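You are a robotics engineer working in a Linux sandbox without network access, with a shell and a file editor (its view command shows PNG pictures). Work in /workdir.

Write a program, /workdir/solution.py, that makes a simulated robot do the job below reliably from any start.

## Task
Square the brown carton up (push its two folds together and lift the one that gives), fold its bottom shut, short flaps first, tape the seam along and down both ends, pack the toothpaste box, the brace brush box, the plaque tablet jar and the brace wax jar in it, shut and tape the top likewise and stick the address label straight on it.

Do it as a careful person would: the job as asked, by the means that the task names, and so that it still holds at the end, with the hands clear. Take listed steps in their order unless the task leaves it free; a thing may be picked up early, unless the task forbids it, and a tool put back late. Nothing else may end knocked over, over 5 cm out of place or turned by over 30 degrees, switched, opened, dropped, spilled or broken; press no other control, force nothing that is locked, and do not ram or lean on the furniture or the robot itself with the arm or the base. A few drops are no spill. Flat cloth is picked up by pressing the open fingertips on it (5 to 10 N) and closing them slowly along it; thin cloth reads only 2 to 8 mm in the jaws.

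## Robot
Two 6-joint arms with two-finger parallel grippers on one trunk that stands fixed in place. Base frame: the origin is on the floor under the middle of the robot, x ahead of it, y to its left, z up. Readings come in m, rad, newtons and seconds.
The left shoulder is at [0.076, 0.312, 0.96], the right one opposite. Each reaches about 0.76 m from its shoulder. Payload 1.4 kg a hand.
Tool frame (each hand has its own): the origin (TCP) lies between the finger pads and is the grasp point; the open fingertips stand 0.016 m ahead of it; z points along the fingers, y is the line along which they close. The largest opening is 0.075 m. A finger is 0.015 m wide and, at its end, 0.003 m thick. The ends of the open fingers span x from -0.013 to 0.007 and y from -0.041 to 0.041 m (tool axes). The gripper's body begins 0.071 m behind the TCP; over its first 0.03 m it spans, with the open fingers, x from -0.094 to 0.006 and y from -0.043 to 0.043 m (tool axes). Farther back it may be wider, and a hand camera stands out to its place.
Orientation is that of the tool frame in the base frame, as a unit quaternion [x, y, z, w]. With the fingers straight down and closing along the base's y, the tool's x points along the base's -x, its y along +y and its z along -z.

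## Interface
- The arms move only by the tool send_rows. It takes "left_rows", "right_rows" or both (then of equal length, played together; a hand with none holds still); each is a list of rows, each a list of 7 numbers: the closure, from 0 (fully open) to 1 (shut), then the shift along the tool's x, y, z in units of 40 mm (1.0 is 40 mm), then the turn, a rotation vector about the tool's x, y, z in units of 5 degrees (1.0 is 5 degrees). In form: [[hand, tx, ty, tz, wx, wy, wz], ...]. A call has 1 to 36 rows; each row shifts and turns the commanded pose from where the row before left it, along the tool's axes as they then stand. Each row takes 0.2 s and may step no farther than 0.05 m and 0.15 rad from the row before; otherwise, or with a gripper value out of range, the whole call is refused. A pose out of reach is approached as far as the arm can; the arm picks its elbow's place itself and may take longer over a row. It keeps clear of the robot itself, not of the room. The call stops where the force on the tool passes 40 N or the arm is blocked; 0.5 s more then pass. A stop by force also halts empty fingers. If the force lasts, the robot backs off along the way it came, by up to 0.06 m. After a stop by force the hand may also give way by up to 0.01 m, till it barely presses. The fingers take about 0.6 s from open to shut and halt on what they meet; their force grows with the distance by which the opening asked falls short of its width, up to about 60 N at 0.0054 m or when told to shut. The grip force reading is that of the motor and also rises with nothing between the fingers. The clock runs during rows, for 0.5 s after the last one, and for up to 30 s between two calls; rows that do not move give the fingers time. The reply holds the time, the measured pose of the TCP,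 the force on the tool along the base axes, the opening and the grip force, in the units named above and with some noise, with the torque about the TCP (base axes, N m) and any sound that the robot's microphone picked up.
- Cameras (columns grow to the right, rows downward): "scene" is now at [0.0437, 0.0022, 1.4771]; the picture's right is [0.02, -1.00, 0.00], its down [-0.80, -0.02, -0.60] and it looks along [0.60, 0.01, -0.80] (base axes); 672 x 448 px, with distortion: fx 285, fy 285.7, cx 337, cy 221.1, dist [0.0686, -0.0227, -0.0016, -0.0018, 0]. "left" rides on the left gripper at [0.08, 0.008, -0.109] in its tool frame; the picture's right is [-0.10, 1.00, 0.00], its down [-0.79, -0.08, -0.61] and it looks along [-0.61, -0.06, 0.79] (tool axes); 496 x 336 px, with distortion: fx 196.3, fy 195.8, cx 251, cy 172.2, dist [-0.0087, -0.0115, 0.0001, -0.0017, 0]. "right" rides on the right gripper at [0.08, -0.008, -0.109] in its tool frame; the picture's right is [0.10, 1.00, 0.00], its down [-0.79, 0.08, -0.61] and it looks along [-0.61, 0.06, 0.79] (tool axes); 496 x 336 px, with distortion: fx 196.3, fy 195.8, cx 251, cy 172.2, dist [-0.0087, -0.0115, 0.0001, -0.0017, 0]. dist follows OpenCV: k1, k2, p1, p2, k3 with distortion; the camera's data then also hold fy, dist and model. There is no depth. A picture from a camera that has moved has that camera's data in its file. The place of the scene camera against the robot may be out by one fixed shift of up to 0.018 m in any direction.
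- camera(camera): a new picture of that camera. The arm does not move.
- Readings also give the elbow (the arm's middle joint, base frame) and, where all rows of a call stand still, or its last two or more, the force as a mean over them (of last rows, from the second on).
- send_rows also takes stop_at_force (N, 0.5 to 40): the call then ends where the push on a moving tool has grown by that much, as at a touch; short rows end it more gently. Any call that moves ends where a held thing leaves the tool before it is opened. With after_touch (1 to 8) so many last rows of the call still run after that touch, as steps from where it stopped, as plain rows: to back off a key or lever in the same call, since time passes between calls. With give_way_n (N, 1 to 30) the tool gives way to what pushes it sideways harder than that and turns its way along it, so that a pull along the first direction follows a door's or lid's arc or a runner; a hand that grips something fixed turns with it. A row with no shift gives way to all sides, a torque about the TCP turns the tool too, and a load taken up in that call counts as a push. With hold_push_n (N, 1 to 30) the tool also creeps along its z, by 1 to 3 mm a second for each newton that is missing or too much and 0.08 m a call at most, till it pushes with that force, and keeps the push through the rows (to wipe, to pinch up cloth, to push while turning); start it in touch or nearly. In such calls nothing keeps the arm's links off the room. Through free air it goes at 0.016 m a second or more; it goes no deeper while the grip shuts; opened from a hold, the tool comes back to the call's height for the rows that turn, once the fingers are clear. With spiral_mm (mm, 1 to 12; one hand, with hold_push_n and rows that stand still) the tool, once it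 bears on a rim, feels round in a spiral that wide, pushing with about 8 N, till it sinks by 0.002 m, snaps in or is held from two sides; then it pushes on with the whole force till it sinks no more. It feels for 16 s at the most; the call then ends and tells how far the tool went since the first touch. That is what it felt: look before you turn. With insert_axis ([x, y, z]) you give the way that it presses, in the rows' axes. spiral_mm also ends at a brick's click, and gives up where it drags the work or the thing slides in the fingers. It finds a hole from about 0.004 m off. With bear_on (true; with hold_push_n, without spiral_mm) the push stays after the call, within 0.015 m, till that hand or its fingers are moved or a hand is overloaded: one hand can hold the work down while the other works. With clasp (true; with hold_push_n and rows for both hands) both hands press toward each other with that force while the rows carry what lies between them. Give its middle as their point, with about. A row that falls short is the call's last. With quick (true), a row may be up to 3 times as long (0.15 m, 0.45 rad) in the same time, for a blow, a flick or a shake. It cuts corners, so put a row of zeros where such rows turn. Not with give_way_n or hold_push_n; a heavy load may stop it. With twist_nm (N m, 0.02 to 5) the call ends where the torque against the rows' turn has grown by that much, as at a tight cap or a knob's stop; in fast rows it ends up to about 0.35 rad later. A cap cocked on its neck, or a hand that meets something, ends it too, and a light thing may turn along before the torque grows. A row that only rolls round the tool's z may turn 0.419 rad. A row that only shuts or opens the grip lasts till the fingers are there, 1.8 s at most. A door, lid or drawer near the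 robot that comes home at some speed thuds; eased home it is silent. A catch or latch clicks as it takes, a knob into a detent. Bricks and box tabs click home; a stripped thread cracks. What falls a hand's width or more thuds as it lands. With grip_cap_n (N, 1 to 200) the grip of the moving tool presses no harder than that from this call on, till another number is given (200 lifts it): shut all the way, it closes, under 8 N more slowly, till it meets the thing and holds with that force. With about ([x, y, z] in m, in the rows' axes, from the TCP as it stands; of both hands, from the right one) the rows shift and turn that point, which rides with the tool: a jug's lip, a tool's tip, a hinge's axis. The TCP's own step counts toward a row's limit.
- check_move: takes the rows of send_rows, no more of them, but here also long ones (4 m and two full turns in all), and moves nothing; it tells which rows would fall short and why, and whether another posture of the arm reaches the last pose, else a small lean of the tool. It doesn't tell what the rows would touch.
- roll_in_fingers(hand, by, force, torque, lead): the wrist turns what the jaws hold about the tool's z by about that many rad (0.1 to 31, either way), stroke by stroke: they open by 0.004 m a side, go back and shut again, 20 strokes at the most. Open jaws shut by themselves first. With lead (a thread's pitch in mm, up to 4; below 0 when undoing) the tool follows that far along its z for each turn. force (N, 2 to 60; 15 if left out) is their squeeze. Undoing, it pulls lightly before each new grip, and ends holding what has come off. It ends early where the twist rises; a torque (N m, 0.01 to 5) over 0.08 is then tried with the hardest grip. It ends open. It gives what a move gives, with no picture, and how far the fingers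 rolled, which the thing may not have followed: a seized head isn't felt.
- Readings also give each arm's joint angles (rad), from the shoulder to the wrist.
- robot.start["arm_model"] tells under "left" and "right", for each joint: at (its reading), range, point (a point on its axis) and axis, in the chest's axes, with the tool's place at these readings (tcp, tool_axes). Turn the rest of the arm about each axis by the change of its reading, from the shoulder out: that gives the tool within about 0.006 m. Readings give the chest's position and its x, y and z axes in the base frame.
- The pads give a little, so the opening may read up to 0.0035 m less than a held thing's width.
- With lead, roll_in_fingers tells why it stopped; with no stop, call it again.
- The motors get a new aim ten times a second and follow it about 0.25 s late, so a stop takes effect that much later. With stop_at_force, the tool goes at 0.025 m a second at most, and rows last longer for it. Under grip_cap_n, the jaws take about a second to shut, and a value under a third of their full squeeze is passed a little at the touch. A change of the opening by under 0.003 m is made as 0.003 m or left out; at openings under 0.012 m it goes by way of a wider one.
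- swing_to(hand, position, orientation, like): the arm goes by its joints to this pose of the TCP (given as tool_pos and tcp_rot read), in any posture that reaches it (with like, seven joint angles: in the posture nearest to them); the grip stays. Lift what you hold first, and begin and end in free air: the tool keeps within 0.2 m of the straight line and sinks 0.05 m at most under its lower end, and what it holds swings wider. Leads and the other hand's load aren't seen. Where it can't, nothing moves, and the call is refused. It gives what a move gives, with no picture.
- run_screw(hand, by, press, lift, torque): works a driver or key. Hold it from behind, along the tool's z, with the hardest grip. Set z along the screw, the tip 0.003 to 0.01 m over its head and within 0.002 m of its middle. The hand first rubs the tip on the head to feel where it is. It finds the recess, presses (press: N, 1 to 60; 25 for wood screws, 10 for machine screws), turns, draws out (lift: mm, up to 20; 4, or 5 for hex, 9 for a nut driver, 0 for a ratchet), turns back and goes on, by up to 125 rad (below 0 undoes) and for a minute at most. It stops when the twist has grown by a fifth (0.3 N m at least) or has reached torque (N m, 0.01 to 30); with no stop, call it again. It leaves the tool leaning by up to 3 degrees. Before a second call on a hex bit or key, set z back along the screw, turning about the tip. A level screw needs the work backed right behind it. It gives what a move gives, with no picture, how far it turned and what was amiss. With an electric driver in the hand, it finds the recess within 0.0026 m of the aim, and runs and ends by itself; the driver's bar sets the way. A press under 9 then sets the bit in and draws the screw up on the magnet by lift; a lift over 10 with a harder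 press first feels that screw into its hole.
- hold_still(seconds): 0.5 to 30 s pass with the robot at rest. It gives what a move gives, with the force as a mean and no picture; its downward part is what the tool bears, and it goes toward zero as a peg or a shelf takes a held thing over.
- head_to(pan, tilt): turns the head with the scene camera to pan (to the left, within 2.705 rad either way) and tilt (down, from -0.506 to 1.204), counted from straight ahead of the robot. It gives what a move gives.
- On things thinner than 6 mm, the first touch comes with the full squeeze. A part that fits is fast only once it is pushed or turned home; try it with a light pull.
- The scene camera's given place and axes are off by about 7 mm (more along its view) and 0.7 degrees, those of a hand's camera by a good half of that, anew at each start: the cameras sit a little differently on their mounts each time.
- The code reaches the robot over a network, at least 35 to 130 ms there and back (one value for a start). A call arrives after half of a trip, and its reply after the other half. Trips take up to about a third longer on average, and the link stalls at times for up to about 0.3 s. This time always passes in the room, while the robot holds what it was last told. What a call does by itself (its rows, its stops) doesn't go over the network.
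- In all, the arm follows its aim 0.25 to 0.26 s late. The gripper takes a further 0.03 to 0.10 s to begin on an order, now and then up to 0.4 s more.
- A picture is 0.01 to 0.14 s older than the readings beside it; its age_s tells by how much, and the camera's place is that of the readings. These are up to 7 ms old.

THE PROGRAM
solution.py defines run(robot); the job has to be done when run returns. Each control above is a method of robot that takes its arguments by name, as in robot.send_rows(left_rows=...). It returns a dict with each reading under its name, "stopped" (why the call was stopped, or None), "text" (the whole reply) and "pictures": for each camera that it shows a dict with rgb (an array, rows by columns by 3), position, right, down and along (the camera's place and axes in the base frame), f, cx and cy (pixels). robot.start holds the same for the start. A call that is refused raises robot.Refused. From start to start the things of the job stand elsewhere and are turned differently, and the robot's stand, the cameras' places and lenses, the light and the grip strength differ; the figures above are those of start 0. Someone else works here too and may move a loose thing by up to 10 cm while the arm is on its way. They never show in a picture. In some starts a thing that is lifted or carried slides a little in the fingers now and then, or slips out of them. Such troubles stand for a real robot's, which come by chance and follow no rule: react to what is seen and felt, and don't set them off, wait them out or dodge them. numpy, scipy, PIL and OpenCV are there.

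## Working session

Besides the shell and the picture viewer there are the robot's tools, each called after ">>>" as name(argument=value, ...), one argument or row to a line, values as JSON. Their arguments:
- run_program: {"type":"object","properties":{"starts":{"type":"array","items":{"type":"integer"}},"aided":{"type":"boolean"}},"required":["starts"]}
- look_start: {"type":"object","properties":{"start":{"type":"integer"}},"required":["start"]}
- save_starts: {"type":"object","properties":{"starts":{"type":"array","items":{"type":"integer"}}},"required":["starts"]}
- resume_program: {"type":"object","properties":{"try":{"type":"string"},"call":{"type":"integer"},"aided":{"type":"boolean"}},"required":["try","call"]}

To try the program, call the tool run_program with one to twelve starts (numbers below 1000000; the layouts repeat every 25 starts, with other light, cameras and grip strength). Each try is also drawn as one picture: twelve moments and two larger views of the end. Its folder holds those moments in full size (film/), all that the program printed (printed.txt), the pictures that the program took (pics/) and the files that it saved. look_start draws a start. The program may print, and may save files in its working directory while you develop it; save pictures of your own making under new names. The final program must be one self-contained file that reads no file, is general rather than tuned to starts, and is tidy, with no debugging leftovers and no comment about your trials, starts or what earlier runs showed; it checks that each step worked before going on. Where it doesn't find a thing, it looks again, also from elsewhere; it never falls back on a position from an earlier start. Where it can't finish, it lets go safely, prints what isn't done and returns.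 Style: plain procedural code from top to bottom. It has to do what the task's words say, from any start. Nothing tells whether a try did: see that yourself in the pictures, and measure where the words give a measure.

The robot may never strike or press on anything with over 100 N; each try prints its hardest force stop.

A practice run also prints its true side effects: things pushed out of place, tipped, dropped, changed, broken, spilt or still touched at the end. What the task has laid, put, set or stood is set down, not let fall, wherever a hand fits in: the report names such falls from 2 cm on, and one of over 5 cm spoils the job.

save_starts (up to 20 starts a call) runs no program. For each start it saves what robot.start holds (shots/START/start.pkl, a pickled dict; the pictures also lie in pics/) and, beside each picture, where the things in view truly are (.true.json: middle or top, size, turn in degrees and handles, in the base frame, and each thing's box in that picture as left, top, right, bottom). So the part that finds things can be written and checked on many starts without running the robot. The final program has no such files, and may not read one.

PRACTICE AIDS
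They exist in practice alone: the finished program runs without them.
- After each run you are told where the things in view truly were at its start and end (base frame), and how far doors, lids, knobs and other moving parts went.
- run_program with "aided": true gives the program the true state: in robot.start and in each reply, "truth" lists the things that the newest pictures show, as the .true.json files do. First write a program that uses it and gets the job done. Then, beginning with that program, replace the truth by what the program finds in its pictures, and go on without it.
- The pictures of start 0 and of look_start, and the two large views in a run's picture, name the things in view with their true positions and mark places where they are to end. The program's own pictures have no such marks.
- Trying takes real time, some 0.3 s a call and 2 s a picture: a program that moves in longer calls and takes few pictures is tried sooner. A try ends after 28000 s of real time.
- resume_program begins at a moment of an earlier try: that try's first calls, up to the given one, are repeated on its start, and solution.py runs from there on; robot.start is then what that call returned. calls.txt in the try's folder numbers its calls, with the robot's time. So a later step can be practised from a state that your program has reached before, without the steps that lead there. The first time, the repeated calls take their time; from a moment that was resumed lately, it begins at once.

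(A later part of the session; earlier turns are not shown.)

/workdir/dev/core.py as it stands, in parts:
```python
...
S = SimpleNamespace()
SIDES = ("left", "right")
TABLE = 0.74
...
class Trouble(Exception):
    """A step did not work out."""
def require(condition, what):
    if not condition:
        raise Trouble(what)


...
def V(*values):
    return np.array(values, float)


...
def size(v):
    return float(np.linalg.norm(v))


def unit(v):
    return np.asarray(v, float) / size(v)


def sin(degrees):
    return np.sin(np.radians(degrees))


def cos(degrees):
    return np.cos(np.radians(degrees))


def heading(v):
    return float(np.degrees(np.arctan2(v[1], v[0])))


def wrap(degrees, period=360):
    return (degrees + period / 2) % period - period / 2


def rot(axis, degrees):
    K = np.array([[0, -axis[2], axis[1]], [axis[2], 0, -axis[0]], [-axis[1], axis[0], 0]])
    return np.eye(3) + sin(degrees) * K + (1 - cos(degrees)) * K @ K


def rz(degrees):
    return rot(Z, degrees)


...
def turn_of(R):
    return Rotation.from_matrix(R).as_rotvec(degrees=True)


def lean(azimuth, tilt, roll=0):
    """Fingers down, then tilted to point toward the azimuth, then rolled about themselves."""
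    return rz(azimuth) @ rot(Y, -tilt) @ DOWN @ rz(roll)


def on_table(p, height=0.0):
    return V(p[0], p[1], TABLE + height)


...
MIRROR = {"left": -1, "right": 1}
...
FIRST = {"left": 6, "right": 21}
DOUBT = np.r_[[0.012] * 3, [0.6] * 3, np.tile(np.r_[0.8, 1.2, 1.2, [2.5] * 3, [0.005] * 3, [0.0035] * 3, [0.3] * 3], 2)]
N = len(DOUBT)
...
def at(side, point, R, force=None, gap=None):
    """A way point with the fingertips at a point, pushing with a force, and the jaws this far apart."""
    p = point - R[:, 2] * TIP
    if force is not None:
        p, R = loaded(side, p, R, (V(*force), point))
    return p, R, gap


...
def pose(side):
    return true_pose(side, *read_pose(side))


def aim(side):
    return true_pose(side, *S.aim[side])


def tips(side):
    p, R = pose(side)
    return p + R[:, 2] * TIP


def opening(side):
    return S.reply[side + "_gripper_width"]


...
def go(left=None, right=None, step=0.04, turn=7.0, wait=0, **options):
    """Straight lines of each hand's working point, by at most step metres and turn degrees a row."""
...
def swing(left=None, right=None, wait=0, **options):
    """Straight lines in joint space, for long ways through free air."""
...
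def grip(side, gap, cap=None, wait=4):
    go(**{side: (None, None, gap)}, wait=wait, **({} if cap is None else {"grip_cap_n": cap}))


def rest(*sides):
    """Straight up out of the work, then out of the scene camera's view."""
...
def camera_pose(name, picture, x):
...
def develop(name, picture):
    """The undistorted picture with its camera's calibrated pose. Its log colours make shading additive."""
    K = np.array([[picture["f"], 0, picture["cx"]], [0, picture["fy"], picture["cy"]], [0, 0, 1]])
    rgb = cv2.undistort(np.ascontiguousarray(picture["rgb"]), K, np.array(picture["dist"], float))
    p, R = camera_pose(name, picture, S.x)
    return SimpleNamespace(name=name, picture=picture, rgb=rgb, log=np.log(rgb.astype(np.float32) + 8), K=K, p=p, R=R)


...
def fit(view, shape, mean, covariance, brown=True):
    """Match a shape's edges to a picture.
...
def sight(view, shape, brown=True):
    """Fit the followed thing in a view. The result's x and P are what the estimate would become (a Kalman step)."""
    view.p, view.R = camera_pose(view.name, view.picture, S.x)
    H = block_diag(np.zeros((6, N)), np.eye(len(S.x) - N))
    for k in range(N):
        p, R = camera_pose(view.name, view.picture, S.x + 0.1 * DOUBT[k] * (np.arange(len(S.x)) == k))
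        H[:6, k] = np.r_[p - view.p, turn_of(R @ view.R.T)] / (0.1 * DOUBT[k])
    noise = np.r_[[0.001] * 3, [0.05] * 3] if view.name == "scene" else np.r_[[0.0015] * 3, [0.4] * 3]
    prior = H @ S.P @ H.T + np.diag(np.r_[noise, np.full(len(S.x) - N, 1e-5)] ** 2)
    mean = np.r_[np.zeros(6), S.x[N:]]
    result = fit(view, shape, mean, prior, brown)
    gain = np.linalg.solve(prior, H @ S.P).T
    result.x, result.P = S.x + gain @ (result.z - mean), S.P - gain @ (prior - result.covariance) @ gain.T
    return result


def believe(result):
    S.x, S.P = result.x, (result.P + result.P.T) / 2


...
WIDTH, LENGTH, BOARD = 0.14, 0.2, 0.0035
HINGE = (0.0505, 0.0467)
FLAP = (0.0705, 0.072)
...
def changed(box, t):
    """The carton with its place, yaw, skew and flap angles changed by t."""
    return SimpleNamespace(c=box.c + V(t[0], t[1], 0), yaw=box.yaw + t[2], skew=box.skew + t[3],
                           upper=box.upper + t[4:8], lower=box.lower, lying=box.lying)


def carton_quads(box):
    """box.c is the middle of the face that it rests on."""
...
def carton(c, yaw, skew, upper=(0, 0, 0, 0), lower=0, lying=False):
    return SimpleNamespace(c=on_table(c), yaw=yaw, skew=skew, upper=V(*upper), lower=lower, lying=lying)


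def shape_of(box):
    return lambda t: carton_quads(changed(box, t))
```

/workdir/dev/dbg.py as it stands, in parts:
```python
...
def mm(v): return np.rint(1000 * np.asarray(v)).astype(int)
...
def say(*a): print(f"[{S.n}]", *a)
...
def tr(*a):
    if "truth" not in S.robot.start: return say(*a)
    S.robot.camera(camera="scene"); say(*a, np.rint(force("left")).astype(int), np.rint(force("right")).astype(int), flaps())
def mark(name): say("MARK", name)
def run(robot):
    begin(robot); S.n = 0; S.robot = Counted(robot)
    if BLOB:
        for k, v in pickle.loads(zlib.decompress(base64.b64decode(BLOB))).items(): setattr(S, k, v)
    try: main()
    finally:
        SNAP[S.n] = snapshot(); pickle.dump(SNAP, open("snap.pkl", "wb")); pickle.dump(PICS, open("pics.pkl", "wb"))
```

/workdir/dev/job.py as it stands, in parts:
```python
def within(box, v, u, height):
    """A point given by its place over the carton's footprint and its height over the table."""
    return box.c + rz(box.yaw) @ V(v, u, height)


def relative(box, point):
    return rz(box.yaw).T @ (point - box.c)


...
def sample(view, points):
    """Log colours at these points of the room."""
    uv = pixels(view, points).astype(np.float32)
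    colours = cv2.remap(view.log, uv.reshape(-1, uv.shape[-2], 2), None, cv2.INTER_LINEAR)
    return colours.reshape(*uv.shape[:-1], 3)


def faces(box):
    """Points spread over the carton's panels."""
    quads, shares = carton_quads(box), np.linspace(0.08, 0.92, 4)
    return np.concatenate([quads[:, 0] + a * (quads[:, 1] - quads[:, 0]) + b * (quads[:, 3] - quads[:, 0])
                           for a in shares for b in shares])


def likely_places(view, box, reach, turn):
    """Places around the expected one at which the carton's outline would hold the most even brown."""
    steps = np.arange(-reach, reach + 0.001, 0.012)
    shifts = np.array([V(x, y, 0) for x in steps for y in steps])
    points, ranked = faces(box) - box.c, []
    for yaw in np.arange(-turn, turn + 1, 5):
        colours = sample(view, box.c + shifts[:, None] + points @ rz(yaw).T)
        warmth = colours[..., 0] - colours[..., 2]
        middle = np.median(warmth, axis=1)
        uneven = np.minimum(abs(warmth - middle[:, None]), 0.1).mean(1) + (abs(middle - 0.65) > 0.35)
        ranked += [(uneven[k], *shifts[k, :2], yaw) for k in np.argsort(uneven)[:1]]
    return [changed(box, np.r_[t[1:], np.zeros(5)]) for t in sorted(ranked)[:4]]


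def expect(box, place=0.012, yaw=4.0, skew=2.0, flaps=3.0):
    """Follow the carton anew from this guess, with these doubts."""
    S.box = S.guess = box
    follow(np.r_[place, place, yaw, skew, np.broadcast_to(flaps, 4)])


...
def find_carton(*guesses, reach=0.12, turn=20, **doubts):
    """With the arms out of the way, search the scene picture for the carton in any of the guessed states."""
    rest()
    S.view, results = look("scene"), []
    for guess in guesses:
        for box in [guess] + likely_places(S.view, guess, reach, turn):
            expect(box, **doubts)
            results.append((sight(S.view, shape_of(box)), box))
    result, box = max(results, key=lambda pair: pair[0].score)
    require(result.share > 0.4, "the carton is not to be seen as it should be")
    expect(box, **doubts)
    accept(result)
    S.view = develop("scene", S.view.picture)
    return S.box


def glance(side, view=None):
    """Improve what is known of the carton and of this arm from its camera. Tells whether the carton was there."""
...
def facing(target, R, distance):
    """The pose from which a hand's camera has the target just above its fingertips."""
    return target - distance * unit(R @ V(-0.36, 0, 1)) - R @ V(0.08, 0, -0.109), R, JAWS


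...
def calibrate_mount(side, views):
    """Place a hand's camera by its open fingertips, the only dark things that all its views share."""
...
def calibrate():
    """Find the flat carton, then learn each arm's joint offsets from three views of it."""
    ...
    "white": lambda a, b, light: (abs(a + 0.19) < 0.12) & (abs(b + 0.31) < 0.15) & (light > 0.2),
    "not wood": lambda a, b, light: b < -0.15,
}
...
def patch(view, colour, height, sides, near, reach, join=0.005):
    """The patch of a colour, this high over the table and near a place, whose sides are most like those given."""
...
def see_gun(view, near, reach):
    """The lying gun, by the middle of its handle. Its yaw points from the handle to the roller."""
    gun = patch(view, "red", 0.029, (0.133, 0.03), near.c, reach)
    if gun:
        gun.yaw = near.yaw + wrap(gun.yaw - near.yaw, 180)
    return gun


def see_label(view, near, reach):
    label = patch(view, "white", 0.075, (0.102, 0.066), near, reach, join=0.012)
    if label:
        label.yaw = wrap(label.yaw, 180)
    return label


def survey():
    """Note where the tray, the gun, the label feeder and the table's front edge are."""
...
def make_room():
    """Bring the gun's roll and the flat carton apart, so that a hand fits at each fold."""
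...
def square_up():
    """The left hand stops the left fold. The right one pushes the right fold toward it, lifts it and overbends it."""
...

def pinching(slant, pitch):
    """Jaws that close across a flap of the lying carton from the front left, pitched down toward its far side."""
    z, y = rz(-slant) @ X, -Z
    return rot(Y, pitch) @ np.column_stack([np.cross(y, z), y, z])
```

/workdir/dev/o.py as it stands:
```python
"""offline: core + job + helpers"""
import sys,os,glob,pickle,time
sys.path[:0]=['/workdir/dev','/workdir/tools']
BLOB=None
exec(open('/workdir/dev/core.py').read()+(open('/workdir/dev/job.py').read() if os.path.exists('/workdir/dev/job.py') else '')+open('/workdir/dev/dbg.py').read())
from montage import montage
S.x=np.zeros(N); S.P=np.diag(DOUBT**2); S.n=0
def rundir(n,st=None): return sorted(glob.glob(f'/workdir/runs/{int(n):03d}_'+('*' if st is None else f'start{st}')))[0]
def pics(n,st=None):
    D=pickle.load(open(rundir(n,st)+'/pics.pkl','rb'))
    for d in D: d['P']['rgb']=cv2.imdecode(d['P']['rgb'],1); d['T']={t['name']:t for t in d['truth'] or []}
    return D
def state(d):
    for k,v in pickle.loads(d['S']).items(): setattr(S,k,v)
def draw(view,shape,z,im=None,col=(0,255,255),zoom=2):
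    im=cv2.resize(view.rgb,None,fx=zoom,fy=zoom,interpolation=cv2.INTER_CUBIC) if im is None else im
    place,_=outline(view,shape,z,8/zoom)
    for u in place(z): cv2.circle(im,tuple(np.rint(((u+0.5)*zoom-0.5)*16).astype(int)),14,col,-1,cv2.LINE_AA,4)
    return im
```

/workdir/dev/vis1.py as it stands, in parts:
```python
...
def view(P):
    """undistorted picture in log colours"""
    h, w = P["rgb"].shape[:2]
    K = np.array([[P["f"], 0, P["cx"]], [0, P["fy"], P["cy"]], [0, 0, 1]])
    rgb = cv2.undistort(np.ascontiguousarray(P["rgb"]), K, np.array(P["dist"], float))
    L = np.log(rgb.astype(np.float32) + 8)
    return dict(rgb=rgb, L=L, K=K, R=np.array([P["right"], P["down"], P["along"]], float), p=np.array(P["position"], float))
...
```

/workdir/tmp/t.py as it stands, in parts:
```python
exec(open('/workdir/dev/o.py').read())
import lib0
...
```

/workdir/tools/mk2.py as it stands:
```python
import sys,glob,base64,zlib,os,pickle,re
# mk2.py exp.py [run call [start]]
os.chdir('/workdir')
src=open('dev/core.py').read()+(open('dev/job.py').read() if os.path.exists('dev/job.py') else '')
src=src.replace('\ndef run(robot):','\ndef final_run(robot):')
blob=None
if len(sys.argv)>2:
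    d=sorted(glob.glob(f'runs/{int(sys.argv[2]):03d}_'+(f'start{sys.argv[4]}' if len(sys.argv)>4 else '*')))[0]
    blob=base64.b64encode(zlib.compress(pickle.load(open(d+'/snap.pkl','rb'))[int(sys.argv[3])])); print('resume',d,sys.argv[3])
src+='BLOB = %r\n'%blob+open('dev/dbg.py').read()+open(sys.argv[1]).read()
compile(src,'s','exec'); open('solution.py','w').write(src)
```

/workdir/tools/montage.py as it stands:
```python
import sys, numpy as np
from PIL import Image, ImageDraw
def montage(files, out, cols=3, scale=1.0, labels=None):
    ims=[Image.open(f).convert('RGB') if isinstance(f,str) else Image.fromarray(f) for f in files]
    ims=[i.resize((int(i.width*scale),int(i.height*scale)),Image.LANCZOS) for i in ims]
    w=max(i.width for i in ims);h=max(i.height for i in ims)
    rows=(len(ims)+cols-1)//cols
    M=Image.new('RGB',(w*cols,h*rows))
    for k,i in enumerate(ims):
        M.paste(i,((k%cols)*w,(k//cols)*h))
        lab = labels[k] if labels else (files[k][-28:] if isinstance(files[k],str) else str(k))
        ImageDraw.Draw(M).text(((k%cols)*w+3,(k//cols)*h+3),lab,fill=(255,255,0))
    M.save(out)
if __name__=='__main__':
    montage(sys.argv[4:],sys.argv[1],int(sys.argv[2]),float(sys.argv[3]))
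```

```bash
cd /workdir; python3 - <<'E'
s=open('dev/job.py').read()
s=s[:s.index('def pinching(')]
s+='''def pinching(slant, pitch):
    """Jaws that close across a level flap from the front left, then pitched down toward the far side."""
    return rot(Y, pitch) @ lean(-slant, 90, 90)


def stand_up(lower):
    """Pinch the uppermost near flap of the lying carton and swing the carton onto its far end."""
    box, yaw = S.box, 10
    G, spot = rz(box.yaw), V(-0.095, 0.01, 0)
    roof, R = carton_quads(box)[0].mean(0), rz(box.yaw) @ pinching(47, 30)
    middle, goal = roof - 0.0718 * Z, on_table(S.spot + 0.03 * X)
    foot = HINGE[0] + (BOARD if lower else FLAP[0])

    def swung(share, clear=0.012, over=0):
        c, B = middle + share * (goal - middle), rz(box.yaw + share * (yaw - box.yaw))
        c[2] = TABLE + foot * sin(90 * share) + 0.0735 * cos(90 * share) + clear
        return at("left", c + B @ rot(Y, 90 * share) @ (spot + 0.0718 * Z), B @ pinching(47, max(30, 90 * share + over)))

    swing(left=at("left", roof + G @ (spot + V(-0.05, 0.02, 0.06)), R, gap=0.056), wait=1)
    require(glance("left") and size(S.box.c - box.c) < 0.012, "the carton has moved")
    go(left=[at("left", roof + G @ (spot + shift), R) for shift in (V(-0.04, 0.015, -0.008), V(0, 0, -0.008))], step=0.015)
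    go(left=at("left", roof + G @ (spot + V(0.004, 0, 0.018)), R, gap=0), step=0.004, grip_cap_n=20); tr("pinched", opening("left"))
    go(left=[swung(share) for share in (0.1, 0.2, 0.33, 0.5)] + [swung(share, 0.02, 8) for share in (0.65, 0.8, 1)], step=0.015, turn=5.7); tr("hang")
    go(left=swung(1, -0.002), step=0.005, turn=2.3); tr("down")
    grip("left", 0.05)
    p, R = aim("left")
    go(left=(p - 0.07 * R[:, 2], R), step=0.02)
    find_carton(carton(goal, yaw, box.skew, lower=lower), reach=0.06, skew=3)


def inspect():
    """Look at the standing carton from both hands."""
    for side, s in MIRROR.items():
        swing(**{side: facing(within(S.box, 0, 0, 0.1), lean(60 * s, 45), 0.36)}, wait=1)
        require(glance(side), "the carton has moved")


# ---------------------------------------------------------------- folding the flaps

FAR, LEFT, NEAR, RIGHT = range(4)


def crease(box, flap):
    """The middle of a flap's crease, on the inner face, and the directions out of the carton and along the crease."""
    a, b = carton_quads(box)[3 * flap + 1, :2]
    out = np.cross(unit(b - a), Z)
    return (a + b) / 2 - out * BOARD / 2, out, unit(b - a)


def leading(R, normal):
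    """From the middle of the shut fingertips to their corner that touches a surface with this normal."""
    return R @ (V(-0.0015, 0, 0) + V(0.0065, 0.003, 0) * np.clip(-5 * normal @ R, -1, 1))


def on_flap(side, flap, R, angle, reach, push=0.0, clear=0.0, inward=0.0, lift=0.0):
    """Shut fingertips on a flap's outer face, this far from the crease, pushing across it and level inward."""
    c, out, _ = crease(S.box, flap)
    normal, radial = out * cos(angle) + Z * sin(angle), Z * cos(angle) - out * sin(angle)
    point = c + reach * radial + (BOARD + clear) * normal - leading(R, normal) + lift * Z
    return at(side, point, R, -push * normal - inward * out, gap=0)


def felt_angle(side, flap, near):
    """The angle of the flap that this hand's tips lie on."""
    c, out, _ = crease(S.box, flap)
    d = tips(side) + leading(pose(side)[1], out * cos(near) + Z * sin(near)) - c
    d = V(d[2], -d @ out)
    return wrap(heading(d) - 80) + 80 + np.degrees(np.arcsin(min(BOARD / size(d), 1)))


def toward(flap, tilt, roll=0):
    """A hand that leans in over a flap from outside."""
    return lean(S.box.yaw + 90 * flap + 180, tilt, roll)


def break_crease(side, flap, R, push, brace):
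    """Bend a fresh crease, pushing harder as long as it resists. brace(force) is the other hand's way point."""
    other, angle, most = SIDES[side == "left"], 0, push + 6
    go(**{side: on_flap(side, flap, R, 0, 0.057), other: brace(0)}, step=0.005)
    for _ in range(10):
        force = push * np.interp(angle, [20, 50], [1, 0.65])
        go(**{side: on_flap(side, flap, R, angle + 12, 0.057, force), other: brace(force * cos(angle + 12))}, step=0.005)
        before, angle = angle, felt_angle(side, flap, angle); tr(f"bend {flap} {force:.1f} {angle:.0f}", mm(relative(S.box, tips(side))), mm(relative(S.box, tips(other))))
        if angle > 58:
            return
        if angle < before + 7:
            push = min(push + 1.5, most)
    raise Trouble("a flap does not fold")


def fold_short_flaps():
    """Break one crease after the other, then overbend both flaps so that they rest level."""
    flaps = {"left": LEFT, "right": RIGHT}

    def way(side, angle, reach, **how):
        tilt = np.interp(angle, [55, 90, 115, 135, 150], [50, 40, 35, 28, 21])
        return on_flap(side, flaps[side], toward(flaps[side], tilt), angle, reach, **how)

    swing(**{s: way(s, 0, 0.057, clear=0.03, lift=0.04) for s in SIDES})
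    go(right=way("right", 0, 0.057, clear=0.018), left=way("left", 0, 0.026, clear=0.018), step=0.02)
    break_crease("right", RIGHT, toward(RIGHT, 50), 6, lambda force: way("left", 0, 0.026, inward=force))
    go(right=[way("right", 50, 0.055), way("right", 35, 0.05, clear=0.004), way("right", 35, 0.024, clear=0.006)],
       left=[way("left", 0, 0.026), way("left", 0, 0.035, clear=0.01), way("left", 0, 0.057, clear=0.01)], step=0.01)
    break_crease("left", LEFT, toward(LEFT, 50), 6, lambda force: way("right", 35, 0.024, inward=force))
    go(left=way("left", 55, 0.052, push=2),
       right=[way("right", 35, 0.024, clear=0.004), way("right", 35, 0.052, clear=0.005), way("right", 55, 0.052, push=2)], step=0.008)
    go(**{s: [way(s, angle, 0.048, push=3) for angle in (70, 85, 100, 120)] for s in SIDES}, step=0.006); tr("120", [round(felt_angle(s, flaps[s], 120)) for s in SIDES])
    go(**{s: [way(s, angle, 0.048, push=4.5) for angle in (135, 145, 152)] for s in SIDES}, step=0.004); tr("152", [round(felt_angle(s, flaps[s], 150)) for s in SIDES])
    go(**{s: [way(s, angle, 0.048) for angle in (140, 120, 100, 80)] + [way(s, 70, 0.048, clear=0.015, lift=0.07)] for s in SIDES}, step=0.01)
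    box = S.box
    box = find_carton(carton(box.c, box.yaw, box.skew, (0, 87, 0, 87), box.lower), reach=0.04, flaps=(3, 8, 3, 8))
    require(min(box.upper[[LEFT, RIGHT]]) > 76, "the short flaps do not stay down")


def turn_carton(c, yaw):
    """Carry the standing carton to a place and yaw by its near flap."""
    box = S.box

    def way(share, lift=0.0, gap=None):
        moved = changed(box, np.r_[share * (c - box.c)[:2], share * (yaw - box.yaw), np.zeros(5)])
        middle, out, along = crease(moved, NEAR)
        return at("left", middle + out * BOARD / 2 - 0.01 * along + (0.042 + lift) * Z, rz(moved.yaw) @ pinching(45, 90), gap=gap)

    swing(left=way(0, 0.07, 0.05), wait=1)
    require(glance("left") and size(S.box.c - box.c) < 0.012, "the carton has moved")
    go(left=way(0), step=0.015)
    grip("left", 0, cap=25, wait=6)
    go(left=[way(share, 0.003) for share in (0.25, 0.5, 0.75, 1)], step=0.012, turn=4)
    go(left=way(1, -0.001), step=0.005)
    grip("left", 0.045, wait=3)
    go(left=way(1, 0.07), step=0.02)
    find_carton(carton(c, yaw, box.skew, box.upper, box.lower), reach=0.04)


def along_seam(tilt):
    """The left hand leaning in over the carton's left end, with its jaws across the seam."""
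    return lean(S.box.yaw - 90, tilt)


def fold_long_flaps():
    """Fold the near flap; hold it, the short flaps and the carton down in open jaws; fold the far flap."""
    RL, RR, cradle = along_seam(30), toward(NEAR, 50, -90), toward(NEAR, 35, -90)

    def far(angle, reach, **how):
        return on_flap("left", FAR, RL, angle, reach, **how)

    def near(angle, reach, **how):
        return on_flap("right", NEAR, RR, angle, reach, **how)

    def hold(lift=0.0, away=0.0, down=0.0, inward=0.0):
        c, out, _ = crease(S.box, NEAR)
        point = c + (0.003 + away - 0.025 * cos(35)) * out + (0.004 + lift - 0.025 * sin(35)) * Z
        return at("right", point, cradle, -inward * out - down * Z, gap=0.05)

    swing(left=far(0, 0.057, clear=0.03, lift=0.04), right=near(0, 0.057, clear=0.03, lift=0.04))
    go(left=far(0, 0.026, clear=0.018), right=near(0, 0.057, clear=0.018), step=0.02)
    break_crease("right", NEAR, RR, 8, lambda force: far(0, 0.026, inward=force))
    go(right=[near(80, 0.05, push=5), near(90, 0.045, push=8)], left=[far(0, 0.026), far(0, 0.035, clear=0.01)], step=0.005); tr("near down")
    go(right=[near(70, 0.045, clear=0.005), hold(0.05, 0.015)], left=far(0, 0.057, clear=0.01), step=0.01, wait=2)
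    go(right=[hold(0.02, 0.012, 3), hold(0.003, 0.008, 10), hold(down=14)], step=0.005); tr("cradle", mm(relative(S.box, tips("right"))))
    break_crease("left", FAR, RL, 8, lambda force: hold(down=14, inward=0.8 * force))
    go(left=[far(75, 0.05, push=5), far(90, 0.045, push=9)], right=hold(down=12), step=0.005); tr("far down", round(felt_angle("left", FAR, 90)))
    go(left=[far(70, 0.04, clear=0.005), far(50, 0.04, clear=0.015), far(50, 0.04, clear=0.035, lift=0.04)],
       right=[hold(0.01, 0.005, 5), hold(0.04, 0.015), hold(0.09, 0.03)], step=0.01)
    box = S.box
    box = find_carton(carton(box.c, box.yaw, box.skew, (50, 88, 50, 88), box.lower), reach=0.04, flaps=(10, 3, 10, 3))
    require(min(box.upper[[FAR, NEAR]]) > 35, "the long flaps do not stay folded")
'''
open('dev/job.py','w').write(s)
s=open('dev/dbg.py').read()
s=s.replace('''def mark(name): say("MARK", name)''','''def mark(name):
    b = S.box; seen = {t["name"][13:]: t for t in getattr(S, "seen", []) if t["name"].startswith("brown carton")}
    q = carton_quads(b); walls = q[::3].mean(1)
    e = [min((walls - t["centre"] for t in [t]).__next__(), key=size) for k, t in seen.items() if k in ("", "back wall", "left wall", "right wall")]
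    say("MARK", name, mm(b.c[:2]), f"yaw {b.yaw:.1f} skew {b.skew:.1f}", np.rint(b.upper).astype(int), "err", mm(np.median(e, 0)) if e else "", flaps())
_sight = sight
def sight(view, shape, brown=True):
    r = _sight(view, shape, brown)
    if view.name != "scene": say(f"  sight {view.name} {r.score:.0f}/{r.share:.2f}/{r.count}", mm(r.z[:3]), np.round(r.z[3:6], 1), mm(r.z[6:8] - S.x[N:N + 2]))
    return r''')
open('dev/dbg.py','w').write(s)
E
cat > dev/e1.py <<'E'
def main():
    rest(); S.robot.head_to(pan=0.0, tilt=1.05)
    calibrate(); mark("calibrated"); say(np.round(S.x[6:12], 1), np.round(S.x[21:27], 1))
    survey(); say(mm(S.tray.c), mm(S.home.c), round(S.home.yaw), mm(S.label.c), round(S.label.yaw), S.front)
    make_room(); mark("room")
    square_up(); mark("square")
    stand_up(0); mark("up")
    inspect(); mark("inspected"); say(np.round(S.x[6:12], 1), np.round(S.x[21:27], 1))
    fold_short_flaps(); mark("short")
    turn_carton(on_table(V(0.44, min(S.spot[1], 0.02))), 55); mark("turned")
    fold_long_flaps(); mark("long")
E
python3 tools/mk2.py dev/e1.py
```

```text
(no output)
```

>>> run_program(
  starts=[1],
  aided=true,
)

```text
start 1: the program crashed; ended at 36 s after 17 calls; force stops 0; side effects: none; picture: runs/064_start1/film.png
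truly, at the start (base frame, m): brown carton middle [0.454, 0.01, 0.742], turned -90.0 degrees; toothpaste box middle [0.559, 0.249, 0.759], turned -91.0 degrees; brown carton inside top [0.409, 0.01, 0.813], turned -90.0 degrees; brace brush box middle [0.476, 0.251, 0.755], turned -91.0 degrees; plaque tablet jar middle [0.382, 0.292, 0.764], turned -91.0 degrees; brace wax jar middle [0.381, 0.214, 0.76], turned -91.0 degrees; address label middle [0.452, -0.475, 0.815], turned -99.0 degrees; folded teal t-shirt middle [0.444, 0.482, 0.792], turned -90.0 degrees; folded teal t-shirt middle [0.445, 0.483, 0.771], turned -89.0 degrees; label feeder middle [0.483, -0.479, 0.777], turned -99.0 degrees; folded teal t-shirt middle [0.449, 0.476, 0.75], turned -91.0 degrees; red tape gun middle [0.463, -0.299, 0.769], turned 2.0 degrees; brown carton back bottom flap middle [0.368, -0.13, 0.751], turned to 0.0 degrees (shut 90.0, open 0.0); white goods tray middle [0.461, 0.251, 0.745], turned -91.0 degrees; brown carton back wall middle [0.454, -0.13, 0.751], turned to 178.0 degrees (shut 90.0, open 0.0)
truly, at the end (base frame, m): brown carton middle [0.454, 0.01, 0.742], turned -90.0 degrees; toothpaste box middle [0.559, 0.249, 0.759], turned -91.0 degrees; brown carton inside top [0.409, 0.01, 0.813], turned -90.0 degrees; brace brush box middle [0.476, 0.251, 0.755], turned -91.0 degrees; plaque tablet jar middle [0.382, 0.292, 0.764], turned -91.0 degrees; brace wax jar middle [0.381, 0.214, 0.76], turned -91.0 degrees; address label middle [0.452, -0.475, 0.815], turned -99.0 degrees; folded teal t-shirt middle [0.444, 0.482, 0.792], turned -90.0 degrees; folded teal t-shirt middle [0.445, 0.483, 0.771], turned -89.0 degrees; folded teal t-shirt middle [0.449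, 0.476, 0.75], turned -91.0 degrees; label feeder middle [0.483, -0.479, 0.777], turned -99.0 degrees; red tape gun middle [0.463, -0.299, 0.769], turned 2.0 degrees; white goods tray middle [0.461, 0.251, 0.745], turned -91.0 degrees; brown carton right bottom flap middle [0.372, -0.16, 0.744], turned to -0.0 degrees (shut 90.0, open 0.0); brown carton back bottom flap middle [0.368, -0.13, 0.751], turned to 0.0 degrees (shut 90.0, open 0.0); brown carton right wall middle [0.454, -0.16, 0.744], turned to 2.0 degrees (shut 90.0, open 0.0)
truly, parts that move: brown carton back bottom flap turns from 90 (shut) to 0 (open) degrees: 0 at the start, 0 to 0 on the way, 0 at the end; brown carton back wall turns from 90 (shut) to 0 (open) degrees: 178 at the start, 178 to 178 on the way, 178 at the end; brown carton left bottom flap turns from 90 (shut) to 0 (open) degrees: 0 at the start, 0 to 0 on the way, 0 at the end; brown carton front bottom flap turns from 90 (shut) to 0 (open) degrees: 0 at the start, 0 to 0 on the way, 0 at the end; brown carton left wall turns from 90 (shut) to 0 (open) degrees: 2 at the start, 2 to 2 on the way, 2 at the end; brown carton left top flap turns from 90 (shut) to 0 (open) degrees: 0 at the start, 0 to 0 on the way, 0 at the end; brown carton front top flap turns from 90 (shut) to 0 (open) degrees: 0 at the start, 0 to 0 on the way, 0 at the end; brown carton back top flap turns from 90 (shut) to 0 (open) degrees: 0 at the start, 0 to 0 on the way, 0 at the end
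[10]   sight left 42/0.44/82 [-12  15   8] [ 5.8  2.  -0.5] [ 7 -1]
[10]   sight left 49/0.43/86 [ 0  1 -1] [ 0.4 -0.2  0. ] [ 1 -1]
[10]   sight left 31/0.34/54 [0 1 1] [-0.1 -0.1 -0. ] [-1  0]
[17]   sight right 41/0.48/79 [-9 -4  0] [-0.8  2.9  3.2] [3 0]
[17]   sight right 50/0.59/102 [-1 -1 -3] [ 0.4 -0.1  0.2] [1 0]
[17]   sight right 36/0.46/68 [-2 -1  2] [-0.  -0.6 -0.8] [1 0]
[17] MARK calibrated [435  21] yaw 0.0 skew 178.0 [0 0 0 0] err [-19  11   0]  |[454  10 742] -90 0
[17] [ 0.1 -0.   0.4  4.8  2.5 -1.3] [ 0.5  0.   0.9  1.5 -1.7 -2. ]
Traceback (most recent call last):
  File "solution.py", line 1051, in run
    try: main()
         ~~~~^^
  File "solution.py", line 1057, in main
    survey(); say(mm(S.tray.c), mm(S.home.c), round(S.home.yaw), mm(S.label.c), round(S.label.yaw), S.front)
    ~~~~~~^^
  File "solution.py", line 685, in survey
    require(S.tray and S.home and S.label, "the tray, the tape gun and the label are not all to be seen")
    ~~~~~~~^^^^^^^^^^^^^^^^^^^^^^^^^^^^^^^^^^^^^^^^^^^^^^^^^^^^^^^^^^^^^^^^^^^^^^^^^^^^^^^^^^^^^^^^^^^^^^
  File "solution.py", line 27, in require
    raise Trouble(what)
<run_path>.Trouble: the tray, the tape gun and the label are not all to be seen
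```

```bash
cd /workdir; cat > tmp/a.py <<'E'
exec(open('/workdir/dev/o.py').read().replace("open('/workdir/dev/dbg.py').read())","open('/workdir/dev/dbg.py').read());sight=_sight"))
from scipy.optimize import minimize
data=[]
for run_,st in [(63,s) for s in (0,2,3,7,8,9,12,15,17,19)]+[(64,1)]:
    D=pics(run_,st); state(D[0]); S.x=np.zeros(N); S.P=np.diag((DOUBT*1.5)**2); T=D[0]['T']['brown carton']
    box=carton(V(*T['centre']),T['yaw']+90,178,lying=True); expect(box,0.0005,0.35,0.2,0.3)
    views=[develop(d['name'],d['P']) for d in D]; rows=[]
    _c=correct
    def correct(measure,measured,doubt):
        H=np.array([(measure(S.x+step)-measure(S.x))/1e-4 for step in 1e-4*np.eye(len(S.x))]).T
        rows.append(('tip',H,measured-measure(S.x)+H@S.x,doubt**2*np.eye(4))); _c(measure,measured,doubt)
    for s in SIDES: calibrate_mount(s,[v for v in views if v.name==s])
    correct=_c
    for v in views: believe(sight(v,shape_of(box)))
    for v in views:
        v.p,v.R=camera_pose(v.name,v.picture,S.x); H=np.zeros((6,len(S.x)))
        for k in range(N):
            p,R=camera_pose(v.name,v.picture,S.x+0.1*DOUBT[k]*(np.arange(len(S.x))==k)); H[:,k]=np.r_[p-v.p,turn_of(R@v.R.T)]/(0.1*DOUBT[k])
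        H[:,N+2]=-np.r_[np.radians(1)*np.cross(Z,v.p-box.c),Z]
        prior=np.diag(np.r_[[0.008]*3,[1.5]*3,[1e-4]*8]**2); r=fit(v,shape_of(box),np.r_[np.zeros(6),S.x[N:]],prior)
        I=np.linalg.inv(r.covariance[:6,:6])-np.linalg.inv(prior[:6,:6]); C=np.linalg.inv(I); z=C@np.linalg.solve(r.covariance[:6,:6],r.z[:6])
        rows.append((v.name,H,z+H@S.x,C))
    data.append(rows); print(st,mm(S.x[:3]),np.round(S.x[3:6],1),mm(S.x[12:15]),mm(S.x[27:30]))
names='scene_p scene_r j1 j23 j456 foot common mount_p mount_r playp playr edge'.split()
def nll(t):
    h=dict(zip(names,np.exp(t))); tot=0
    d=np.r_[[h['scene_p']]*3,[h['scene_r']]*3,np.tile(np.r_[h['j1'],[h['j23']]*2,[h['j456']]*3,[h['foot']]*3,[h['mount_p']]*3,[h['mount_r']]*3],2),1e-4,1e-4,0.3,[1e-4]*5]
    P=np.diag(d**2); B=np.zeros((44,3)); B[12:15]=B[27:30]=np.eye(3); P+=h['common']**2*B@B.T
    for rows in data:
        H=np.vstack([r[1] for r in rows]); z=np.concatenate([r[2] for r in rows])
        Rn=block_diag(*[r[3] if r[0]=='tip' else r[3]*h['edge']**2+(np.diag(np.r_[[h['playp']]*3,[h['playr']]*3]**2) if r[0]!='scene' else 0) for r in rows])
        Sg=H@P@H.T+Rn; tot+=z@np.linalg.solve(Sg,z)/2+np.linalg.slogdet(Sg)[1]/2
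    return tot
t0=np.log([.012,.6,.8,1.2,2.5,.003,.003,.0035,.3,.0015,.4,1]); r=minimize(nll,t0,method='L-BFGS-B',bounds=[(a-4,a+2) for a in t0]); print(nll(t0),r.fun,{k:float('%.3g'%v) for k,v in zip(names,np.exp(r.x))})
D=pics(64,1); state(D[-1]); v=develop('scene',D[0]['P']); c=S.box.c
print(patch(v,"not wood",0.008,(0.282,0.172),c+0.24*Y,0.2),see_gun(v,SimpleNamespace(c=c-0.33*Y,yaw=0),0.3),see_label(v,c-0.48*Y,0.25))
E
python3 tmp/a.py
```

```text
0 [ 8 -4 -2] [-0.5  0.8  0.5] [-6  4  2] [ 5 -3  0]
2 [14 -1 -4] [0.  0.2 0.5] [8 0 3] [ 4 -1  0]
3 [ 2 -7  1] [-0.7  0.5  0.8] [6 2 0] [13  2 -3]
7 [13 -8  0] [-0.3  0.3  0. ] [ 7  0 -1] [-5 -2  0]
8 [ 3 -8  0] [-0.4  0.5  0.2] [ 9 -5  2] [-4 -4  2]
9 [ 1 -6 -6] [0.1 0.7 0.3] [-5  4  2] [ 0 -8 -1]
12 [  2 -10 -15] [-0.   0.1 -0.1] [-10   1   3] [ 9 -4 -1]
15 [15 -4  5] [-0.3  0.5  0.7] [2 6 0] [-3 -4  3]
17 [  4  -3 -14] [-0.3  1.2  0.3] [-2  1  1] [ 0 -3  1]
19 [ 13   4 -14] [0.5 0.4 0.1] [-2  2  0] [-1 -5 -4]
1 [ 56  -2 -12] [-0.  -0.2 -0. ] [10 -4  3] [ 7 -7  0]
-889.7093610054641 -937.9517638639713 {'scene_p': 0.0135, 'scene_r': 0.373, 'j1': 0.123, 'j23': 0.168, 'j456': 1.95, 'foot': 0.00608, 'common': 0.000998, 'mount_p': 0.00348, 'mount_r': 0.195, 'playp': 0.00117, 'playr': 0.14, 'edge': 1.29}
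namespace(c=array([0.512, 0.263, 0.74 ]), yaw=-0.855103114039804, misfit=0.16779390477034167) namespace(c=array([ 0.426, -0.307,  0.74 ]), yaw=1.8778826590292965, misfit=0.2921339522165891) None
```

```bash
cd /workdir
python3 - <<'E'
s=open('dev/core.py').read()
s=s.replace("DOUBT = np.r_[[0.012] * 3, [0.6] * 3, np.tile(np.r_[0.8, 1.2, 1.2, [2.5] * 3, [0.005] * 3, [0.0035] * 3, [0.3] * 3], 2)]","DOUBT = np.r_[[0.009] * 3, [0.5] * 3, np.tile(np.r_[[0.25] * 3, [2.2] * 3, [0.006] * 3, [0.0035] * 3, [0.22] * 3], 2)]")
s=s.replace("np.r_[[0.0015] * 3, [0.4] * 3]","np.r_[[0.0015] * 3, [0.25] * 3]")
open('dev/core.py','w').write(s)
s=open('dev/o.py').read()
s=s.replace("from montage import montage","from montage import montage\nloud=sight; sight=_sight")
open('dev/o.py','w').write(s)
E
cat > tmp/a.py <<'E'
exec(open('/workdir/dev/o.py').read())
D=pics(64,1); state(D[0]); S.P=np.diag(DOUBT**2); v=develop('scene',D[0]['P']); g=carton(V(0.45,0.03),0,178,lying=True); ims=[]
ims.append(cv2.resize(v.rgb,None,fx=3,fy=3,interpolation=cv2.INTER_CUBIC)[500:900,800:1300])
for b in [g]+likely_places(v,g,0.2,30):
    expect(b,skew=0.2,flaps=0.3); r=sight(v,shape_of(b)); print(mm(b.c),b.yaw,r.score,r.share,mm(r.z[:3]),r.z[3:6],mm(r.z[6:8]))
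    ims.append(draw(v,shape_of(b),r.z,zoom=3)[500:900,800:1300])
montage(ims,'tmp/m.png',3,1)
E
python3 tmp/a.py
```

```text
[450  30 740] 0 50.361058549920116 0.6596858638743456 [19  5 -9] [ 0.231 -0.131  0.083] [-33  -9]
[478  10 740] 0.0 50.90699950200451 0.6284153005464481 [ 4 -1 -8] [ 0.017  0.114 -0.018] [-6  2]
[490  10 740] -5.0 49.42196558113567 0.644808743169399 [ 7 -1 -9] [ 0.065  0.016 -0.098] [-13   2]
[502  22 740] -10.0 45.92572753179484 0.6666666666666666 [11  3 -9] [ 0.188 -0.067 -0.09 ] [-20  -5]
[466  10 740] 5.0 50.00571937107798 0.639344262295082 [ 0 -1 -8] [0.039 0.206 0.054] [1 2]
```

View /workdir/tmp/m.png

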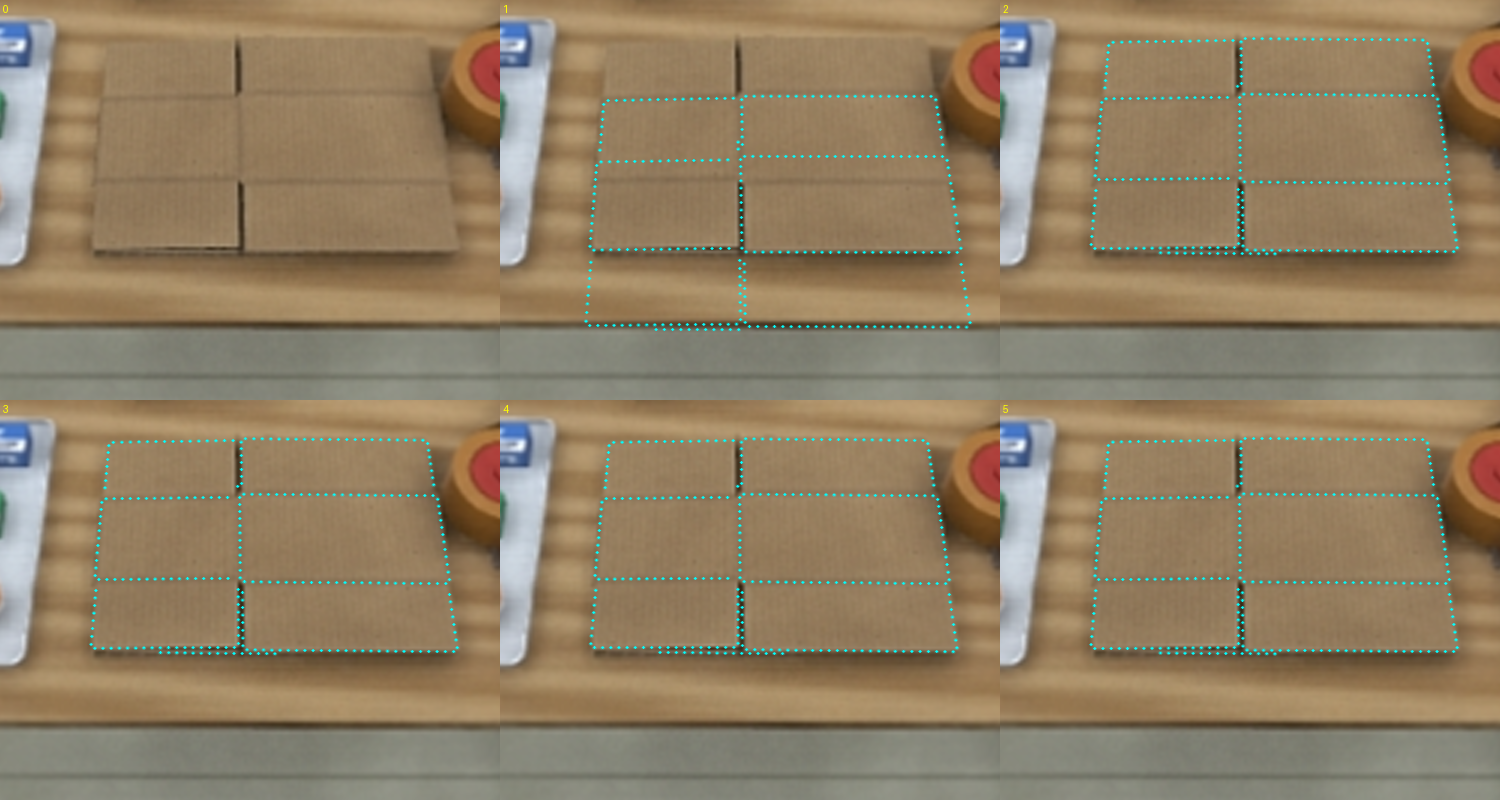

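```bash
cd /workdir; python3 - <<'E'
s=open('dev/job.py').read()
a=s.index('def likely_places'); b=s.index('def expect(')
s=s[:a]+'''def unevenness(view, points):
    """How far the colours at these points are from being one and the same brown."""
    colours = sample(view, points)
    warmth = colours[..., 0] - colours[..., 2]
    middle = np.median(warmth, axis=-1)
    return np.minimum(abs(warmth - middle[..., None]), 0.1).mean(-1) + (abs(middle - 0.65) > 0.35)


def likely_places(view, box, reach, turn):
    """Places around the expected one at which the carton's outline would hold the most even brown."""
    steps = np.arange(-reach, reach + 0.001, 0.012)
    shifts = np.array([V(x, y, 0) for x in steps for y in steps])
    points, ranked = faces(box) - box.c, []
    for yaw in np.arange(-turn, turn + 1, 5):
        uneven = unevenness(view, box.c + shifts[:, None] + points @ rz(yaw).T)
        ranked.append((uneven.min(), *shifts[uneven.argmin(), :2], yaw))
    return [changed(box, np.r_[t[1:], np.zeros(5)]) for t in sorted(ranked)[:4]]


'''+s[b:]
s=s.replace('''    S.view, results = look("scene"), []
    for guess in guesses:
        for box in [guess] + likely_places(S.view, guess, reach, turn):
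            expect(box, **doubts)
            results.append((sight(S.view, shape_of(box)), box))
    result, box = max(results, key=lambda pair: pair[0].score)
''','''    view, results = look("scene"), []
    for box in [box for guess in guesses for box in [guess] + likely_places(view, guess, reach, turn)]:
        expect(box, **doubts)
        result = sight(view, shape_of(box))
        view.p, view.R = camera_pose("scene", view.picture, result.x)
        results.append((result.score - 800 * unevenness(view, faces(changed(box, result.x[N:]))), result, box))
    _, result, box = max(results, key=lambda entry: entry[0]); say("  scene", [f"{e[0]:.0f}/{e[1].score:.0f}" for e in results], f"{result.share:.2f}")
''').replace('S.view = develop("scene", S.view.picture)\n    return S.box','S.view = develop("scene", view.picture)\n    return S.box')
open('dev/job.py','w').write(s)
E
cat > tmp/a.py <<'E'
exec(open('/workdir/dev/o.py').read())
rest=lambda *a:None; swing=lambda **k:None
for run_,st in [(64,1)]+[(63,s) for s in (0,2,3,7,8,9,12,15,17,19)]:
    D=pics(run_,st); state(D[0]); S.P=np.diag(DOUBT**2); S.tint={}; it=iter(D)
    look=lambda n: develop(n,next(it)['P'])
    calibrate(); T=D[0]['T']
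    try: survey()
    except Trouble as e: print(e,S.tray,S.home,S.label); continue
    e=lambda c,k,d=(0,0,0): mm(c-V(*T[k]['centre'])-rz(T[k]['yaw'])@V(*d))[:2] if k in T else None
    print(st,e(S.box.c,'brown carton'),e(S.tray.c,'white goods tray'),e(S.home.c,'red tape gun',(-0.092,-0.018,0)),e(S.label.c,'address label'),f'{S.front-S.tray.c[0]:.3f}',f'mis {S.tray.misfit:.1f} {S.home.misfit:.1f} {S.label.misfit:.1f}')
E
python3 tmp/a.py
```

```text
[2]   scene ['29/50', '43/51', '42/49', '38/46', '42/50'] 0.63
the tray, the tape gun and the label are not all to be seen namespace(c=array([0.458, 0.257, 0.74 ]), yaw=-0.9628578725289031, misfit=0.10443357525687463) namespace(c=array([ 0.373, -0.313,  0.74 ]), yaw=2.7927172774850533, misfit=0.30846924701842526) None
[2]   scene ['46/55', '48/57', '48/57', '48/57', '43/52'] 0.74
0 [2 2] [3 3] [6 3] [165 -71] -0.201 mis 0.1 0.4 0.8
[2]   scene ['42/50', '51/59', '52/59', '50/57', '50/57'] 0.72
the tray, the tape gun and the label are not all to be seen namespace(c=array([0.449, 0.239, 0.74 ]), yaw=0.0, misfit=0.04363055836675918) namespace(c=array([ 0.348, -0.354,  0.74 ]), yaw=3.9909091011610798, misfit=0.28739075910929174) None
[2]   scene ['34/44', '39/49', '38/48', '37/47', '36/45'] 0.54
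the tray, the tape gun and the label are not all to be seen namespace(c=array([0.504, 0.24 , 0.74 ]), yaw=0.0, misfit=0.09816769009901444) namespace(c=array([ 0.406, -0.33 ,  0.74 ]), yaw=0.0, misfit=0.28612312670258805) None
[2]   scene ['-1/32', '55/62', '54/61', '54/61', '52/59'] 0.69
the tray, the tape gun and the label are not all to be seen namespace(c=array([0.552, 0.344, 0.74 ]), yaw=0.43079832038741744, misfit=0.103648985432808) namespace(c=array([ 0.458, -0.227,  0.74 ]), yaw=4.514002442830503, misfit=0.39855407185287495) None
[2]   scene ['6/30', '52/61', '52/61', '51/60', '50/59'] 0.85
the tray, the tape gun and the label are not all to be seen namespace(c=array([0.508, 0.3  , 0.74 ]), yaw=0.5509003796896156, misfit=0.11675363065834928) namespace(c=array([ 0.422, -0.287,  0.74 ]), yaw=0.0, misfit=0.3397705046745156) None
[2]   scene ['-3/21', '35/47', '35/46', '35/46', '31/42'] 0.62
the tray, the tape gun and the label are not all to be seen namespace(c=array([0.415, 0.242, 0.74 ]), yaw=0.37206270565388017, misfit=0.12480680077495092) namespace(c=array([ 0.333, -0.338,  0.74 ]), yaw=8.004712139237128, misfit=0.31410995851170803) None
[2]   scene ['32/42', '34/44', '37/46', '35/45', '34/44'] 0.53
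the tray, the tape gun and the label are not all to be seen namespace(c=array([0.463, 0.246, 0.74 ]), yaw=0.0, misfit=0.13089043203656733) namespace(c=array([ 0.387, -0.331,  0.74 ]), yaw=0.0, misfit=0.3397715705658742) None
[2]   scene ['58/68', '63/72', '63/72', '62/71', '60/69'] 0.66
the tray, the tape gun and the label are not all to be seen namespace(c=array([0.507, 0.238, 0.74 ]), yaw=0.0, misfit=0.01090781642920506) namespace(c=array([ 0.429, -0.339,  0.74 ]), yaw=4.763651658893465, misfit=0.38390031025472854) None
[2]   scene ['1/27', '38/48', '38/48', '34/44', '37/47'] 0.62
the tray, the tape gun and the label are not all to be seen namespace(c=array([0.468, 0.189, 0.74 ]), yaw=0.0, misfit=0.16361252383619973) namespace(c=array([ 0.392, -0.389,  0.74 ]), yaw=0.0, misfit=0.3218885740326539) None
[2]   scene ['-1/23', '45/53', '44/53', '43/52', '38/47'] 0.59
the tray, the tape gun and the label are not all to be seen namespace(c=array([0.409, 0.237, 0.74 ]), yaw=0.0, misfit=0.06544494816145911) namespace(c=array([ 0.311, -0.362,  0.74 ]), yaw=0.0, misfit=0.26824119606072644) None
```

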